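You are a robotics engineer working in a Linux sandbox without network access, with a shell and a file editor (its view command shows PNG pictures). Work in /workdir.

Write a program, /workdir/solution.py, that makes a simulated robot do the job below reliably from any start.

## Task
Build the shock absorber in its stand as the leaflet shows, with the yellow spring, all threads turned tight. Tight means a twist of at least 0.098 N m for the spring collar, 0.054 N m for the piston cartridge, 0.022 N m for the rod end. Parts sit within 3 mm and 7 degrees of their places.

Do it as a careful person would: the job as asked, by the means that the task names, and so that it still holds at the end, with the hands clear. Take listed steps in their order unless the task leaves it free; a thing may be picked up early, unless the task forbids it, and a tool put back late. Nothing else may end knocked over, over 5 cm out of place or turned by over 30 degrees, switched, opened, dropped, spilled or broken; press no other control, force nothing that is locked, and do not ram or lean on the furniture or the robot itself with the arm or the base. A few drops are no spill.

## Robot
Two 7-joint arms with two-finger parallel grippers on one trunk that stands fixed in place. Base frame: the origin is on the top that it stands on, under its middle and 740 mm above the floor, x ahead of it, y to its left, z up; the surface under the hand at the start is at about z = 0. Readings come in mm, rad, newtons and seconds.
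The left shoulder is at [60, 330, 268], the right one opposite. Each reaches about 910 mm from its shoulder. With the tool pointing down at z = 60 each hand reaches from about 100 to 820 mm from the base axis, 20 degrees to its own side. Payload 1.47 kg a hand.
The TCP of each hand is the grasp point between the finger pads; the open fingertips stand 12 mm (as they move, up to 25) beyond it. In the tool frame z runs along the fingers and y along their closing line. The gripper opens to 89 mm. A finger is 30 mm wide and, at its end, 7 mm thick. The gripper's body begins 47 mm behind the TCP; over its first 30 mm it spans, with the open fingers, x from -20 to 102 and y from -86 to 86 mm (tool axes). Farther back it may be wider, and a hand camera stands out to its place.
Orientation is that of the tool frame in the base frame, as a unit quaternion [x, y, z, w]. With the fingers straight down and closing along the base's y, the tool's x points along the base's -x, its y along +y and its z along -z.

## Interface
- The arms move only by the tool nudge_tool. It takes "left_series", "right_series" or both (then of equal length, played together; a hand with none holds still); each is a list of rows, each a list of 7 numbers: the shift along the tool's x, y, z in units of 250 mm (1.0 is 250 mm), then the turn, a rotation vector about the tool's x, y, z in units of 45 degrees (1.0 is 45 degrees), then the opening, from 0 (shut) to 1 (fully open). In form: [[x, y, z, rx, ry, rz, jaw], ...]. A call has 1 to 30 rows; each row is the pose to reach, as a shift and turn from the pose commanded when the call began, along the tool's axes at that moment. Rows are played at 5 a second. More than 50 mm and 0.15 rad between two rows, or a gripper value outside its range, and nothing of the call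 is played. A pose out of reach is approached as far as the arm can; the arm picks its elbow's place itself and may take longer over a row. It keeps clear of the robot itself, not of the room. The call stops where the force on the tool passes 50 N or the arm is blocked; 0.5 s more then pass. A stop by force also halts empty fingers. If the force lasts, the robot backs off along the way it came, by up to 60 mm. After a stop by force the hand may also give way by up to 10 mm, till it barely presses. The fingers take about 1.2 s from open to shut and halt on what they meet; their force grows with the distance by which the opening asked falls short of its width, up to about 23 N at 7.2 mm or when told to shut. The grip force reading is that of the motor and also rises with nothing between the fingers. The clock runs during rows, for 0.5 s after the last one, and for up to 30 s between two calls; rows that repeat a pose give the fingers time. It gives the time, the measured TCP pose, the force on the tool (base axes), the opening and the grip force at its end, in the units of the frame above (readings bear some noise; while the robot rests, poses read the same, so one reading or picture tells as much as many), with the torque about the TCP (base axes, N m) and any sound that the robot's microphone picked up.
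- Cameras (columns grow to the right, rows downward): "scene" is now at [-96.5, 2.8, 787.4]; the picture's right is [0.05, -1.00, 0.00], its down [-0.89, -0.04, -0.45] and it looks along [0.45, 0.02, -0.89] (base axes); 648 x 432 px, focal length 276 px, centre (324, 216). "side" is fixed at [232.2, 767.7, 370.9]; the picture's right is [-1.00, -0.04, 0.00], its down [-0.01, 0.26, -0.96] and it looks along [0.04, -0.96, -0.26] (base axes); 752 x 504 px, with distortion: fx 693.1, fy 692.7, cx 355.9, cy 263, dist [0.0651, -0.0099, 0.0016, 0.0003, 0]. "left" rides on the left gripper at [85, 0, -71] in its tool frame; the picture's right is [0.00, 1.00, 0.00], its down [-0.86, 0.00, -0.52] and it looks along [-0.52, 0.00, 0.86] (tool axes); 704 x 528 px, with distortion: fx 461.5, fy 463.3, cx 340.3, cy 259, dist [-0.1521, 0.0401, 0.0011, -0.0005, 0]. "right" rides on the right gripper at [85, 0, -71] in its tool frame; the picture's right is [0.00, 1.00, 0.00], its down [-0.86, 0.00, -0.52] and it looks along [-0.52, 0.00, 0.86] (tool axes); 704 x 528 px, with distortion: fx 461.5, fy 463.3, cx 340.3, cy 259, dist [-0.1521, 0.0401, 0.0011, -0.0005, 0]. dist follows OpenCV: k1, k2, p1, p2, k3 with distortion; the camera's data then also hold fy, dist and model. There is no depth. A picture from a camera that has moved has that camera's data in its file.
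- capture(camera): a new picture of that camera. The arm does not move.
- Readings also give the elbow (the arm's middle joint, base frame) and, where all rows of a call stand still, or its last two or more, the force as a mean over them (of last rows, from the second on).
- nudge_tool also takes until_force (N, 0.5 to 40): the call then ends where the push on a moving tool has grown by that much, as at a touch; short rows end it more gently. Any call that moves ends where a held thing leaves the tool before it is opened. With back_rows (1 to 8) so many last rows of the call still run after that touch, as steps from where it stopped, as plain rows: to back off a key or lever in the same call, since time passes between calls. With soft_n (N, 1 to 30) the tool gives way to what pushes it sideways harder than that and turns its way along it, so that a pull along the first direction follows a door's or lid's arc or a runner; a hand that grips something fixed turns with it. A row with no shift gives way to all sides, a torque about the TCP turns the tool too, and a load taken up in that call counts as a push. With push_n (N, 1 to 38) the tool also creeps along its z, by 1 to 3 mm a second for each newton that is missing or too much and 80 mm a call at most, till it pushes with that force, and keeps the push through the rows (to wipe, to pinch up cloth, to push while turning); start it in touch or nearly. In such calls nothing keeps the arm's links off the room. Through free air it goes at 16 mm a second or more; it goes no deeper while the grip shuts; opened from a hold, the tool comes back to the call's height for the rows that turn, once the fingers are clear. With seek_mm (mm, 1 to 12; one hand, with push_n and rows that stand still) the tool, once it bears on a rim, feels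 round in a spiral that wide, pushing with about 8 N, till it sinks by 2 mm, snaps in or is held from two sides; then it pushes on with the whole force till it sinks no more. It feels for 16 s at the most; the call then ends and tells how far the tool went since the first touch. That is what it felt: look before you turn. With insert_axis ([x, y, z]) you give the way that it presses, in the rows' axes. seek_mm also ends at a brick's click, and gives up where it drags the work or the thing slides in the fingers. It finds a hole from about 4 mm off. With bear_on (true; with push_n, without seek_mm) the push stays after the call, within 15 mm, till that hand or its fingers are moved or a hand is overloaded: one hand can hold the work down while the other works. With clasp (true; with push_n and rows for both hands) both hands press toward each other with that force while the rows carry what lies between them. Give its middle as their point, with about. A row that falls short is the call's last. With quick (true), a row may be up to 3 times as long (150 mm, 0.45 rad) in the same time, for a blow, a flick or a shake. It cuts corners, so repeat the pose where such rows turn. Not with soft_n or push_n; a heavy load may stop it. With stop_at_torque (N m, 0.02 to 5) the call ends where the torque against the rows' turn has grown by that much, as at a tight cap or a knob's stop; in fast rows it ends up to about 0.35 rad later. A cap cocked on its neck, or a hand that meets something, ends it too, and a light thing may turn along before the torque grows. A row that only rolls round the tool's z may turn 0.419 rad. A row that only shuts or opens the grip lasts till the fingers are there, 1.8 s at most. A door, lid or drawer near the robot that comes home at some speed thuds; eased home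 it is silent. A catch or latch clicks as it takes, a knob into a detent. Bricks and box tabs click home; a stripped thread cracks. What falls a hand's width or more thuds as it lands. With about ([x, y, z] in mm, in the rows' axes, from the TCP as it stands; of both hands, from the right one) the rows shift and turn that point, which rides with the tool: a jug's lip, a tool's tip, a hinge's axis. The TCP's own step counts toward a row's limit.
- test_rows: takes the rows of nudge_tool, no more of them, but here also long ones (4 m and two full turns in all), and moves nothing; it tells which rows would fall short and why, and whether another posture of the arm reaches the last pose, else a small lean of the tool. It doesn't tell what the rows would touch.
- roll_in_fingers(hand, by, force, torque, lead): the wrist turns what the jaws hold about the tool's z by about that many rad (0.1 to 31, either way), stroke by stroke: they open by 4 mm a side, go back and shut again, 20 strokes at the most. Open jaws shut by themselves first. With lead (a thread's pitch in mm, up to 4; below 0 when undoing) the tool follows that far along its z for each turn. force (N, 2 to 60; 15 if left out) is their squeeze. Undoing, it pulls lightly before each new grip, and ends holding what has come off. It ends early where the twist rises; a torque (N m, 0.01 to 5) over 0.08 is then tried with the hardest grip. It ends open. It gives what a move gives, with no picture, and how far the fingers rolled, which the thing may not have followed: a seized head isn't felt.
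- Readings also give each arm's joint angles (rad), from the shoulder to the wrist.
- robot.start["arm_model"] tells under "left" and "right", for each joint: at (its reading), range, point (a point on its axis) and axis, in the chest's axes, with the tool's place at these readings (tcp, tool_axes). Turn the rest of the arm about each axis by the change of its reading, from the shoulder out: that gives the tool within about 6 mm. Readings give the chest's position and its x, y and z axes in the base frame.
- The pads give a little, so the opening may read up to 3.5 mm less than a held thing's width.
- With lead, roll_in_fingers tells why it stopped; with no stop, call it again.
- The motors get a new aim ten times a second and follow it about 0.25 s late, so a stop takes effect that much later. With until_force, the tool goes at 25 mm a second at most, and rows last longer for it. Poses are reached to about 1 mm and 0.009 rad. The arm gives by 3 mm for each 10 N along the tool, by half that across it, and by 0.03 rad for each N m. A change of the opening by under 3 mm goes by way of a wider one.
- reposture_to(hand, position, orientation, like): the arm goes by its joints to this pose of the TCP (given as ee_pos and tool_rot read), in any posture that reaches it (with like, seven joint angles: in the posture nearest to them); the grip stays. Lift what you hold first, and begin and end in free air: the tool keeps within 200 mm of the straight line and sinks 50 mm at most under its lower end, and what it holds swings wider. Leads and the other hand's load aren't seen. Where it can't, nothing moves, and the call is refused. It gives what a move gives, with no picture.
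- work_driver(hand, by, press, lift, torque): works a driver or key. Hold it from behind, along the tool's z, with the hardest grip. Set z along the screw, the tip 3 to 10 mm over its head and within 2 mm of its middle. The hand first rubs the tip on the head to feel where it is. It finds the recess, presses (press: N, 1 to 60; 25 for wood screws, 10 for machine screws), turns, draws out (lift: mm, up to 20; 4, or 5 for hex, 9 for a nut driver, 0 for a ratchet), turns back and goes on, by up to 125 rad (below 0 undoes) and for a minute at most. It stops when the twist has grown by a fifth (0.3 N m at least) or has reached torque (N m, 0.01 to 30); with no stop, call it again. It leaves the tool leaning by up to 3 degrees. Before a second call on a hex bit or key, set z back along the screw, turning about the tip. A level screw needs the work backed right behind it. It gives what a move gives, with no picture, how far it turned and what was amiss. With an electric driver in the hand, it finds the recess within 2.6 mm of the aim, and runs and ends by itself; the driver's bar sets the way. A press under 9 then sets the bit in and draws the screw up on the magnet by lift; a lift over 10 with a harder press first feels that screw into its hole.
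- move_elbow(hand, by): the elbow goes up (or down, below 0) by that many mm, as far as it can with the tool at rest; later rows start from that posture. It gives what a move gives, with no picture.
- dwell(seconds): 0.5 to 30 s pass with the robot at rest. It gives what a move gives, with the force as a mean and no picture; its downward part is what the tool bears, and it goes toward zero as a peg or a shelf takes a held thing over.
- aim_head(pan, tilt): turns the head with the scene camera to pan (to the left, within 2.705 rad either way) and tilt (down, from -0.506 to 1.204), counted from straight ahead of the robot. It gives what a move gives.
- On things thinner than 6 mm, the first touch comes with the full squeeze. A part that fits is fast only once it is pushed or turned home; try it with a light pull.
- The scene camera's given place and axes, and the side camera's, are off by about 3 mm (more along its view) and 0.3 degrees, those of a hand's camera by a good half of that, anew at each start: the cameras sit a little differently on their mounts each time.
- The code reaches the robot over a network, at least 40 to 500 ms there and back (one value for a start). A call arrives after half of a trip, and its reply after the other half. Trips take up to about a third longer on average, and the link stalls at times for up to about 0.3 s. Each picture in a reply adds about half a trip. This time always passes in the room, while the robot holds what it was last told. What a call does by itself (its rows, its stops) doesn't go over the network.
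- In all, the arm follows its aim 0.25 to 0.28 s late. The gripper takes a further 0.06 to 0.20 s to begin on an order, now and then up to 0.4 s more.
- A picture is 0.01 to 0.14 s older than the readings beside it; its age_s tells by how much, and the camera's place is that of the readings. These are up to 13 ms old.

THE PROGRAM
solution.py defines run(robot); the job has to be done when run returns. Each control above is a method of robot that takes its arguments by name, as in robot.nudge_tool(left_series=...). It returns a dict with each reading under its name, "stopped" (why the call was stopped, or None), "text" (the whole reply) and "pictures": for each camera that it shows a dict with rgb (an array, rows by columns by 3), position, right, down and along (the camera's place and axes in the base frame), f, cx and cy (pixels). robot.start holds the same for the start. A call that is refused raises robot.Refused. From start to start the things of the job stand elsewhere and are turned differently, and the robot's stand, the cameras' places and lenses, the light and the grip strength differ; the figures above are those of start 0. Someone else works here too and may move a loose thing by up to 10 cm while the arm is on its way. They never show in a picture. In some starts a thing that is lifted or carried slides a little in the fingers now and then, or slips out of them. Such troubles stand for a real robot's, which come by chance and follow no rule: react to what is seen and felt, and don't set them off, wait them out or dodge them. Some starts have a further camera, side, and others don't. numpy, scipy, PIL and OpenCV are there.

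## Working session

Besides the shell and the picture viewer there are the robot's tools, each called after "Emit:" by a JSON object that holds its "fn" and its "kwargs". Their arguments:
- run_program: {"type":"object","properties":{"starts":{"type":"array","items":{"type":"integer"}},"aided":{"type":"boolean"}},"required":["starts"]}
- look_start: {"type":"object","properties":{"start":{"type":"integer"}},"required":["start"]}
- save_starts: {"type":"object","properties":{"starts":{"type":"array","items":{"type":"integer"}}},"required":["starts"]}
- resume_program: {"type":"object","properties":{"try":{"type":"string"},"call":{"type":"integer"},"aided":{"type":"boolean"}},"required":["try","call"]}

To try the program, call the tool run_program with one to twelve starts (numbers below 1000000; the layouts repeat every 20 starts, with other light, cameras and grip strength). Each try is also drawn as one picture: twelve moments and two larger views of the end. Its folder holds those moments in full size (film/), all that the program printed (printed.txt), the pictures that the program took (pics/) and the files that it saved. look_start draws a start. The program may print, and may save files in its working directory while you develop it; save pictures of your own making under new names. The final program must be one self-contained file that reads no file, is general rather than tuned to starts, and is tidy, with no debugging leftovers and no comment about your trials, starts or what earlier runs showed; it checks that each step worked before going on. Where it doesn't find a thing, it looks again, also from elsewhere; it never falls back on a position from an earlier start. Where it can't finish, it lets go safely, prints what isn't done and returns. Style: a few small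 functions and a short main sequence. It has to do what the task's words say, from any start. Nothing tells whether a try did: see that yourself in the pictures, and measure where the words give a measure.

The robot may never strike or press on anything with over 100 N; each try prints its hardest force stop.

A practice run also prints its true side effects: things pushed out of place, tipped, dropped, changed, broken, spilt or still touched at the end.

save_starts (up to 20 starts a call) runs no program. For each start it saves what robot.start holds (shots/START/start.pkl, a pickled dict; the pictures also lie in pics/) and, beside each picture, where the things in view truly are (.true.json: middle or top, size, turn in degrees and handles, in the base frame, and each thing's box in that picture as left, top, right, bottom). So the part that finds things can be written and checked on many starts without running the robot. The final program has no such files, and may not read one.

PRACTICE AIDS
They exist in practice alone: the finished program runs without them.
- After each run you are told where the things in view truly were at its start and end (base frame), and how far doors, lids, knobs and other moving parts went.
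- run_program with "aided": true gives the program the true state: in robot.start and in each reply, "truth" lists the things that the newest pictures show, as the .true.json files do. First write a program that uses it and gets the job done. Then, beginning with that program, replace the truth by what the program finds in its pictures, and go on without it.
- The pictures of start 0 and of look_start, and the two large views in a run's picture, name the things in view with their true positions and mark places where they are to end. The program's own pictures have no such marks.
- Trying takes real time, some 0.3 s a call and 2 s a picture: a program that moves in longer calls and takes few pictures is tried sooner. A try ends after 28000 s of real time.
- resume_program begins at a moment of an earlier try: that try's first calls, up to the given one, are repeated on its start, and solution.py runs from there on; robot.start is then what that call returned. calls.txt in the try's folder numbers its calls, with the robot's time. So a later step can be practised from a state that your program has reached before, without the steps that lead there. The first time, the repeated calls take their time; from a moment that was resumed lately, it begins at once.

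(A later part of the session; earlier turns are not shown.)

```bash
cd /workdir && ls && cat build.sh && wc -l src/*.py
```

```text
__pycache__
build.sh
dev
pics
runs
shots
solution.py
src
start0
#!/bin/bash
# build.sh [experiment.py]: without argument the final program
cd /workdir
if [ -z "$1" ]; then cat src/*.py | grep -v '# DEV$' > solution.py; else cat src/*.py dev/state.py dev/harness.py "$1" > solution.py; fi
python -m py_compile solution.py && wc -l solution.py
  109 src/a_geometry.py
  202 src/b_arm.py
  191 src/c_view.py
  103 src/d_fit.py
   89 src/d_parts.py
  245 src/e_cell.py
  151 src/f_find.py
  219 src/g_handle.py
  185 src/h_build.py
   17 src/i_main.py
 1511 total
```

```bash
cd /workdir && cat src/a_geometry.py src/b_arm.py src/c_view.py
```

```text
"""Builds the shock absorber in its stand as the leaflet shows.

Lengths are in mm. A pose is a 4 x 4 matrix in the base frame. A part's own z axis points from its foot,
which is its origin, to the end that is up in the finished shock absorber.
"""
from collections import namedtuple
from contextlib import suppress
from functools import cached_property, lru_cache, reduce
from itertools import islice

import cv2
import numpy as np
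from scipy.ndimage import gaussian_filter1d
from scipy.optimize import least_squares
from scipy.spatial.transform import Rotation


class Trouble(Exception):
    """A step did not work out; it may be tried again."""


class NoWay(Trouble):
    """An arm can't get to where it was sent."""


# ---------------------------------------------------------------- geometry

def shift(*xyz):
    pose = np.eye(4)
    pose[:3, 3] = xyz if len(xyz) == 3 else np.hstack(xyz)
    return pose


def turn(axes, *degrees):
    """Turns about the moving axes, e.g. turn("zy", 90, 10)."""
    pose = np.eye(4)
    pose[:3, :3] = Rotation.from_euler(axes.upper(), np.squeeze(degrees), degrees=True).as_matrix()
    return pose


def swing(rotvec):
    pose = np.eye(4)
    pose[:3, :3] = Rotation.from_rotvec(rotvec).as_matrix()
    return pose


def along(origin, axis):
    """The pose at origin whose z lies along axis, with the least turn from upright."""
    x, y, z = axis / np.linalg.norm(axis)
    bearing = np.degrees(np.arctan2(y, x))
    return shift(origin) @ turn("zyz", bearing, np.degrees(np.arccos(np.clip(z, -1, 1))), -bearing)


def apply(pose, points):
    return np.asarray(points, float) @ pose[:3, :3].T + pose[:3, 3]


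def carry(poses, points):
    """The points as each of the poses places them."""
    return points @ poses[:, :3, :3].transpose(0, 2, 1) + poses[:, None, :3, 3]


def angle(a, b):
    return np.degrees(np.arctan2(np.linalg.norm(np.cross(a, b), axis=-1), (a * b).sum(-1)))


def grid(*ranges):
    return np.stack(np.meshgrid(*ranges, indexing="ij"), -1).reshape(-1, len(ranges)).astype(float)


def coordinates(pose, points):
    """The x, y and z of the points as the pose places them."""
    return (pose[:3, :3].copy() @ points.reshape(-1, 3).T + pose[:3, 3:]).reshape(3, *points.shape[:-1])


def outside(*overs):
    """The distance from a solid, from how far points lie beyond each pair of its faces."""
    return np.sqrt(sum(np.maximum(over, 0) ** 2 for over in overs)) + np.minimum(reduce(np.maximum, overs), 0)


def box(pose, low, high):
    """A solid, as a function that gives the distance of points from it."""
    back, half = inv(pose @ shift(np.add(low, high) / 2)), np.subtract(high, low) / 2
    return lambda points: outside(*[np.abs(values) - size for values, size in zip(coordinates(back, points), half)])


def cylinder(pose, radius, low, high, bore=0.0):
    back = inv(pose @ shift(0, 0, (low + high) / 2))

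    def distance(points):
        x, y, z = coordinates(back, points)
        reach = np.sqrt(x * x + y * y)
        return outside(np.maximum(reach - radius, bore - reach) if bore else reach - radius, np.abs(z) - (high - low) / 2)
    return distance


def ball(centre, radius):
    return lambda points: np.sqrt(sum((points[..., k] - centre[k]) ** 2 for k in range(3))) - radius


def gap(solids, points, radii=0.0):
    """The least distance of the points (the last axis but one) from the solids."""
    return np.min([(solid(points) - radii).min(-1) for solid in solids], axis=0)


inv = np.linalg.inv
UP = np.array([0.0, 0.0, 1.0])
DOWN = turn("y", 180)


# ---------------------------------------------------------------- the arms

FULL_OPENING = 89.0
CAMERA_MOUNT = shift(85.3, 0, -70.7) @ turn("yz", -31.1, 90)


def fingertip(opening):
    """How far the fingertips stand beyond the TCP."""
    return np.interp(opening, [0, 13, 24, 31, 45, 62, 89], [24.2, 25.0, 25.1, 24.7, 23.5, 20.7, 12.0])


def gripper_boxes(opening):
    """The gripper as boxes in the tool frame; the two pads come first."""
    y, z = opening / 2, fingertip(opening)
    finger = [((-15, y, z - 39), (15, y + 7, z)), ((-10, y + 7, z - 39), (10, y + 13, z - 9)),
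              ((-15, y - 3, z - 70), (15, y + 21, z - 36)), ((-7, 30, -90), (7, 53 + 0.39 * opening, z - 55))]
    boxes = []
    for (x0, y0, z0), (x1, y1, z1) in finger:
        boxes += [((x0, y0, z0), (x1, y1, z1)), ((x0, -y1, z0), (x1, -y0, z1))]
    return boxes + [((-24, -52, -100), (33, 52, -47)), ((-38, -52, -185), (38, 52, -100)),
                    ((-57, -25, -120), (-24, 25, -80)), ((76, -15, -100), (112, 15, -64)), ((38, -6, -128), (80, 6, -88))]


@lru_cache(None)
def gripper_points(opening):
    """Points on the edges and faces of the gripper, in the tool frame."""
    points = []
    for index, (low, high) in enumerate(gripper_boxes(opening)):
        step = 6 if index < 4 else 16
        cloud = grid(*[np.linspace(a, b, int(np.ceil((b - a) / step)) + 1) for a, b in zip(low, high)])
        points.append(cloud[(np.isclose(cloud, low) | np.isclose(cloud, high)).any(1)])
    return np.vstack(points)


class Arm:
    """One arm: its readings, its kinematics and its plain moves."""

    def __init__(self, cell, side):
        self.cell, self.side = cell, side
        self.sign = 1 if side == "left" else -1
        model = cell.robot.start["arm_model"][side]
        chest = np.array(cell.reply["chest position"])
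        self.zero, self.limits = np.array(model["at"]), np.array(model["range"])
        self.axes, self.pivots = np.array(model["axis"]), np.array(model["point"]) + chest
        self.home = shift(np.array(model["tcp"]) + chest)
        self.home[:3, :3] = np.array(model["tool_axes"]).T
        self.aim = self.pose
        self.opening = min(self.read("grip_width"), FULL_OPENING)
        self.mount, self.mat = CAMERA_MOUNT, None
        self.load = self.hold = self.width = None
        self.rest = shift(340, self.sign * 380, 400) @ turn("z", self.sign * 90) @ DOWN

    def read(self, name):
        return np.array(self.cell.reply[f"{self.side}_{name}"], float)[()]

    @property
    def pose(self):
        return shift(self.read("ee_pos")) @ swing(Rotation.from_quat(self.read("tool_rot")).as_rotvec())

    @property
    def joints(self):
        return self.read("joint angles")

    def chain(self, joints):
        """For each row of joint angles: the joints' places, their axes and the tool's pose."""
        rot, pos = np.tile(np.eye(3), (len(joints), 1, 1)), np.zeros((len(joints), 3))
        pivots, axes = [], []
        for change, axis, pivot in zip((joints - self.zero).T, self.axes, self.pivots):
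            pivots.append(rot @ pivot + pos)
            axes.append(rot @ axis)
            rot = rot @ Rotation.from_rotvec(change[:, None] * axis).as_matrix()
            pos = pivots[-1] - rot @ pivot
        moved = np.tile(np.eye(4), (len(joints), 1, 1))
        moved[:, :3, :3], moved[:, :3, 3] = rot, pos
        return np.stack(pivots, 1), np.stack(axes, 1), moved @ self.home

    def links(self, joints):
        """Balls that cover the links from the upper arm to the wrist: centres and radii."""
        p, _, _ = self.chain(joints)
        spots = [(1, 2, 0.5, 65), (1, 2, 1, 75), (3, 4, 0, 90), (3, 4, 0.3, 75), (3, 4, 0.55, 55),
                 (3, 4, 0.8, 60), (3, 4, 1, 70), (4, 6, 0.6, 50)]
        return np.stack([p[:, a] + t * (p[:, b] - p[:, a]) for a, b, t, _ in spots], 1), np.array([s[3] for s in spots])

    def strain(self, joints):
        """How awkward postures are, and the slope of that: elbow out of its plane, joints near their ends."""
        weights = np.array([0, 0, 1.0, 0, 0.05, 0, 0.03])
        over = joints - np.clip(joints, self.limits[:, 0] + 0.3, self.limits[:, 1] - 0.3)
        return (weights * joints ** 2 + 12 * over ** 2).sum(-1), 2 * (weights * joints + 12 * over)

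    def refine(self, poses, joints, ease=0.25, rounds=40):
        """Joint angles near the given ones that reach the poses, and whether they do."""
        for count in range(rounds):
            pivots, axes, tool = self.chain(joints)
            twist = Rotation.from_matrix(poses[:, :3, :3] @ tool[:, :3, :3].transpose(0, 2, 1)).as_rotvec()
            miss = np.hstack([(poses - tool)[:, :3, 3] / 300, twist])
            jac = np.concatenate([np.cross(axes, tool[:, None, :3, 3] - pivots) / 300, axes], 2)
            relax = -np.clip(ease * self.strain(joints)[1], -0.15, 0.15) * (count < rounds - 6)
            rest = miss - np.einsum("nj,njk->nk", relax, jac)
            step = relax + (jac @ np.linalg.solve(jac.transpose(0, 2, 1) @ jac + 2e-3 * np.eye(6), rest[..., None]))[..., 0]
            step /= np.maximum(1, np.abs(step).max(1, keepdims=True) / 0.5)
            joints = np.clip(joints + step, self.limits[:, 0] + 0.03, self.limits[:, 1] - 0.03)
        return joints, np.linalg.norm(miss, axis=1) < 0.004

    def postures(self, poses):
        """The easiest posture for each pose, and its strain (infinite where the pose is out of reach)."""
        poses = np.reshape(poses, (-1, 4, 4))
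        wrist = (poses @ [0, 0, -245, 1])[:, :3] - self.pivots[0]
        seeds = np.tile([0, -0.3, 0, 2.3, 0, 1.1, 0], (3, len(poses), 1))
        seeds[:, :, 0] = -self.sign * np.arctan2(wrist[:, 1], wrist[:, 0])
        seeds[:, :, 6] = [[-2], [0], [2]]
        joints, reached = self.refine(np.tile(poses, (3, 1, 1)), seeds.reshape(-1, 7))
        strain = np.where(reached, self.strain(joints)[0], np.inf).reshape(3, -1)
        best = strain.argmin(0)
        return joints.reshape(3, -1, 7)[best, np.arange(len(poses))], strain.min(0)

    def slide(self, pose, step=45.0, **options):
        """Moves the tool along a straight line; tells whether it got to the end without a stop."""
        change = inv(self.aim) @ pose
        way, twist = change[:3, 3], Rotation.from_matrix(change[:3, :3]).as_rotvec()
        count = int(np.clip(max(np.linalg.norm(way) / step, np.linalg.norm(twist) / 0.14) + 0.999, 1, 29))
        rows = [[*(way * k / count / 250), *(twist * k / count / (np.pi / 4)), float(self.opening / FULL_OPENING)]
                for k in [*range(1, count + 1), count]]
        reply = self.cell.call("nudge_tool", **{self.side + "_series": np.array(rows).tolist()}, **options)
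        free = not reply["stopped"] and np.linalg.norm((self.pose - pose)[:3, 3]) < 6
        self.aim = pose if free and "push_n" not in options else self.pose
        return free

    def settle(self, pose, within=0.5, tries=6):
        """Corrects the aim till the measured place, across the tool, is that near to the pose."""
        for _ in range(tries):
            miss = (pose - self.pose)[:3, 3]
            deep = miss @ pose[:3, 2]
            if np.linalg.norm(miss - deep * pose[:3, 2]) < within and abs(deep) < 2 * within:
                return
            self.slide(shift(0.7 * miss) @ self.aim, until_force=8)

    def grip(self, opening):
        """Sets the fingers; gives the width that they reach."""
        self.opening = min(opening, FULL_OPENING)
        self.slide(self.aim)
        return float(self.read("grip_width"))

    def solids(self):
        """The room that the arm and its hand take up."""
        centres, radii = self.links(self.joints[None])
        return list(map(ball, centres[0], radii)) + [box(self.pose, *corners) for corners in gripper_boxes(self.opening)]

    def room(self, joints, solids):
        """How far the arm, the hand and its load stay from the solids in these postures."""
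        points = gripper_points(round(self.opening))[::2]
        if self.load:
            points = np.vstack([points, apply(self.hold, self.load.cloud)])
        points = carry(self.chain(joints)[2], points)
        return np.minimum(gap(solids + self.cell.shoulders, points), gap(solids, *self.links(joints)) - 10)

    def route(self, pose, way):
        """The stations (pose, posture) of that way to the pose, or None if it does not keep clear of everything.

        The way counts its stations: 0 here, 1 above here, 2 the place of rest, 3 above the pose, 4 the pose.
        """
        def raised(low):
            return shift(0, 0, max(30, 260 - low[2, 3])) @ low

        solids = self.cell.solids(self)
        poses = [self.pose, raised(self.pose), self.rest, raised(pose), pose]
        joints, strain = self.postures(poses)
        joints[0], strain[0] = self.joints, 0
        joints[[1, 3]], reached = self.refine(np.array(poses)[[1, 3]], joints[[0, 4]])
        strain[[1, 3]] = np.where(reached, 0, np.inf)
        joints[2, 6] = (joints[0, 6] + joints[4, 6]) / 2
        poses[2] = self.chain(joints[2:3])[2][0]
        needed = np.minimum(self.room(joints, solids) - 3, 15)
        needed[1:4] = 15
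        if needed[4] < 0 or not np.isfinite(strain[list(way)]).all():
            return None
        for a, b in zip(way, way[1:]):
            count = int(np.abs(joints[b] - joints[a])[:6].max() / 0.04 + abs(joints[b, 6] - joints[a, 6]) / 0.2) + 4
            if self.room(np.linspace(joints[a], joints[b], count), solids).min() < min(needed[a], needed[b]):
                return None
        return [(poses[k], joints[k]) for k in way[1:]]

    def swing_to(self, pose, joints):
        """Goes there by the joints; tells whether the robot did so."""
        with suppress(NoWay):
            self.cell.call("reposture_to", hand=self.side, position=pose[:3, 3].tolist(), like=joints.tolist(),
                           orientation=Rotation.from_matrix(pose[:3, :3]).as_quat().tolist())
        arrived = np.linalg.norm((self.pose - pose)[:3, 3]) < 8 and np.abs(self.pose - pose)[:3, :3].max() < 0.05
        self.aim = pose if arrived else self.pose
        return arrived

    def go(self, pose):
        """Takes the tool to the pose through free air."""
        ways = [(0, 4), (0, 1, 4), (0, 3, 4), (0, 1, 3, 4), (0, 2, 4), (0, 1, 2, 4), (0, 2, 3, 4), (0, 1, 2, 3, 4)]
        for route in islice(filter(None, (self.route(pose, way) for way in ways)), 5):
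            if all(self.swing_to(*station) for station in route):
                return
        raise NoWay(f"the {self.side} arm found no way to its place")

    def park(self):
        if np.abs(self.aim - self.rest).max() > 0.1:
            self.go(self.rest)

# ---------------------------------------------------------------- pictures

class View:
    """A picture and the camera that took it."""

    def __init__(self, picture, arm=None):
        self.picture = picture["rgb"]
        self.focal = np.array([picture["f"], picture.get("fy", picture["f"])])
        self.centre = np.array([picture["cx"], picture["cy"]])
        self.dist = np.array(picture.get("dist", np.zeros(5)), float)
        self.arm = arm
        if arm:
            self.tool, self.opening = arm.pose, float(arm.read("grip_width"))
            self.fingers = self.outline(apply(self.tool, grid(*zip(*b))) for b in gripper_boxes(self.opening)[:6])
            self.other_hand = arm.cell.other(arm).solids()
        else:
            self.given = shift(picture["position"])
            self.given[:3, :3] = np.transpose([picture["right"], picture["down"], picture["along"]])
            self.fingers = self.outline([])

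    @property
    def rgb(self):
        return np.float32(self.picture)

    @property
    def pose(self):
        return self.tool @ self.arm.mount if self.arm else self.given

    def project(self, points, pose=None):
        pose = self.pose if pose is None else pose
        p = (points - pose[:3, 3]) @ pose[:3, :3]
        x, y = np.moveaxis(np.clip(p[..., :2] / np.maximum(p[..., 2:], 1), -1.5, 1.5), -1, 0)
        k1, k2, p1, p2, k3 = self.dist
        r = x * x + y * y
        bend = 1 + r * (k1 + r * (k2 + r * k3))
        flat = [x * bend + 2 * p1 * x * y + p2 * (r + 2 * x * x), y * bend + 2 * p2 * x * y + p1 * (r + 2 * y * y)]
        return np.stack(flat, -1) * self.focal + self.centre

    def rays(self, pixels):
        matrix = np.array([[self.focal[0], 0, self.centre[0]], [0, self.focal[1], self.centre[1]], [0, 0, 1]])
        flat = cv2.undistortPoints(np.reshape(pixels, (-1, 1, 2)).astype(float), matrix, self.dist)[:, 0]
        rays = np.c_[flat, np.ones(len(flat))] @ self.pose[:3, :3].T
        return rays / np.linalg.norm(rays, axis=1, keepdims=True)

    def on_level(self, pixels, height):
        """Where the pixels' rays meet the level plane at that height."""
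        rays, eye = self.rays(pixels), self.pose[:3, 3]
        return eye + rays * ((height - eye[2]) / np.minimum(rays[:, 2], -0.02))[:, None]

    def outline(self, clouds):
        """A mask of the pixels that the convex hulls of the point clouds cover."""
        mask = np.zeros(self.picture.shape[:2], np.uint8)
        for cloud in clouds:
            cv2.fillConvexPoly(mask, cv2.convexHull(np.int32(self.project(cloud) * 8)), 1, shift=3)
        return mask.astype(np.float32)

    def sample(self, image, points):
        """The image's values at the points; NaN outside of the picture."""
        return read_pixels(image, self.project(points))

    def sees(self, points, solids):
        """Which of the points lie in the picture, hidden neither by a hand nor by the solids."""
        seen = self.sample(self.fingers, points) == 0
        ways = self.pose[:3, 3] - points
        lengths = np.linalg.norm(ways, axis=1)
        middle = points.mean(0)
        sight = np.linspace(middle, self.pose[:3, 3], 60)
        reach = np.linalg.norm(points - middle, axis=1).max() + 5
        near = [solid for solid in [*solids, *self.other_hand] if solid(sight).min() < reach]
        gone, pending = np.full(len(points), 0.5), np.flatnonzero(seen)
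        while near and len(pending):
            room = gap(near, (points + ways * (gone / lengths)[:, None])[pending, None])
            seen[pending[room < -0.1]] = False
            gone[pending] += np.maximum(room, 0.5 + 0.04 * gone[pending])
            pending = pending[seen[pending] & (gone[pending] < lengths[pending])]
        return seen

    @lru_cache(6)
    def slopes(self):
        return image_slopes(np.log(self.rgb + 25))

    def on_mat(self):
        """A mask of the pixels that show the board."""
        rows, columns = [range(2, size, 4) for size in self.fingers.shape]
        spots = apply(inv(self.arm.cell.board), self.on_level(grid(rows, columns)[:, ::-1], BOARD_TOP))
        return cv2.resize(np.float32((np.abs(spots[:, :2]) < (97, 237)).all(1)).reshape(len(rows), -1), self.fingers.shape[::-1])

    @lru_cache(22)
    def colour(self, name):
        """How well each pixel shows that colour, judged against the colour of the board's mat; NaN on the fingers."""
        red, green, blue = cv2.split(np.log((cv2.GaussianBlur(self.rgb, (0, 0), 0.7) + 6) / np.float32(self.arm.mat + 6)))
        ruddy, sunny = red - green, green - blue
        if name == "red":
            shown = ramp(ruddy - np.maximum(sunny, 0), 0.4, 0.8)
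        elif name == "blue":
            shown = ramp(ruddy, -0.2, -0.4) * ramp(sunny, -0.15, -0.3)
        elif name == "gold":
            shown = ramp(sunny, 0.5, 0.7) * ramp(ruddy, 0.15, 0.25) * ramp(ruddy, 0.7, 0.5)
        elif name == "yellow":
            shown = filled(np.uint8((sunny - 1.3 * ruddy > 0.22) & (ruddy > 0) & (green > -1.6)), 30)
        else:
            odd = ramp(sunny, 0.22, 0.15) * np.maximum(1 - self.on_mat(), ramp(ruddy + sunny, 0.05, 0.12))
            dark = ramp(green + 0.8 * sunny.clip(0, 0.3), -0.45, -0.7)
            plain = ramp(ruddy, 0.45, 0.35) * ramp(ruddy, -0.3, -0.2) * ramp(sunny, -0.25, -0.15)
            shown = np.maximum(odd * (1 - dark), 0.7 * dark) if name == "pale" else np.maximum(dark, odd * ramp(green, 0.8, -0.3))
            shown = cv2.morphologyEx(plain * shown, cv2.MORPH_OPEN, np.ones((3, 3)))
        return np.where(cv2.dilate(self.fingers, np.ones((7, 7))) > 0, np.nan, shown)


def ramp(values, zero, one):
    return np.clip((values - zero) / (one - zero), 0, 1)


def filled(mask, radius):
    """The mask with the gaps closed into which no disc of that radius fits."""
    free = cv2.distanceTransform(np.pad(1 - mask, radius + 2, constant_values=1), cv2.DIST_L2, cv2.DIST_MASK_PRECISE) > radius
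    depth = cv2.distanceTransform(np.uint8(~free), cv2.DIST_L2, cv2.DIST_MASK_PRECISE)
    return np.clip(depth - radius + 0.5, 0, 1)[radius + 2:-radius - 2, radius + 2:-radius - 2]


def read_pixels(image, pixels):
    flat = np.float32(pixels).reshape(-1, 2)
    padded = np.resize(flat, (len(flat) // 1000 + 1, 1000, 2))
    values = cv2.remap(image, padded, None, cv2.INTER_LINEAR, borderValue=[np.nan] * 4)
    return values.reshape(-1, *image.shape[2:])[:len(flat)].reshape(*pixels.shape[:-1], *image.shape[2:])


def image_slopes(image):
    """How fast each channel changes from column to column, and from row to row."""
    soft = cv2.GaussianBlur(image, (0, 0), 0.6)
    return [np.atleast_3d(cv2.Scharr(soft, cv2.CV_32F, *way) / 32) for way in ((1, 0), (0, 1))]


def warmth(rgb):
    """High on the wooden top, low on the board's mat and on paper, whatever the brightness."""
    soft = cv2.GaussianBlur(rgb, (0, 0), 0.8) + 4
    return np.log(soft[..., 0] / soft[..., 2])


def level_pose(x, y, degrees):
    return shift(x, y, 0) @ turn("z", degrees)


def find_outline(views, inner, outer, guess, spans, steps):
    """The level pose (x, y, turn) at which the points inner look cool and the points outer look like wood."""
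    maps = [np.where(view.fingers > 0, np.nan, warmth(view.rgb)) for view in views]
    points = np.stack([inner, outer])
    best = np.array(guess, float)
    for step in steps:
        trials = best + grid(*[np.arange(-s, s + 1e-6, d) for s, d in zip(spans, step)])
        scores = []
        for chunk in np.array_split(trials, len(trials) // 400 + 1):
            turned = np.einsum("nij,abj->nabi", Rotation.from_euler("z", chunk[:, 2:], degrees=True).as_matrix(), points)
            turned[..., :2] += chunk[:, None, None, :2]
            steps_up = [np.diff(view.sample(image, turned), axis=1)[:, 0] for view, image in zip(views, maps)]
            scores.append(np.nan_to_num(np.clip(steps_up, -0.7, 0.7)).mean((0, 2)))
        scores = np.hstack(scores)
        best, spans = trials[scores.argmax()], np.array(step) * 1.5
    return best, scores.max()


def find_board(view):
    """The board's pose (its middle, on the top) from a picture of the whole top."""
    def rim(grow):
        x, y = 96 + grow, 236 + grow
        return np.vstack([grid([-x, x], np.linspace(-220, 220, 23), [BOARD_TOP]), grid(np.linspace(-80, 80, 12), [-y, y], [BOARD_TOP])])
    rough, _ = find_outline([view], rim(-14), rim(18), (330, 0, 0), (220, 300, 30), [(14, 14, 5)])
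    best, score = find_outline([view], rim(-4), rim(4), rough, (15, 15, 5), [(3, 3, 1), (0.7, 0.7, 0.2)])
    return level_pose(*best) if score > 0.2 else None


def leaflet_point(across, up):
    return np.stack(np.broadcast_arrays(up * np.cos(LEAFLET_SLOPE), across, up * np.sin(LEAFLET_SLOPE)), -1)


def find_leaflet(views, guess, spans):
    """The leaflet's pose (the middle of its lower edge), within the spans (x, y, turn) of the guess."""
    def rim(grow):
        ups = np.linspace(15, 150, 10)
        return np.vstack([leaflet_point(np.linspace(-195, 195, 24), -grow),
                          leaflet_point(210 + grow, ups), leaflet_point(-210 - grow, ups)])
    start = (*guess[:2, 3], np.degrees(np.arctan2(guess[1, 0], guess[0, 0])))
    rough, _ = find_outline(views, rim(-12), rim(12), start, spans, [(10, 10, 3)])
    best, score = find_outline(views, rim(-4), rim(5), rough, (15, 15, 4), [(3, 3, 1), (1, 1, 0.3)])
    return level_pose(*best) if score > 0.2 / len(views) else None


BOARD_TOP = 9.0
LEAFLET_SLOPE = np.radians(54)
```

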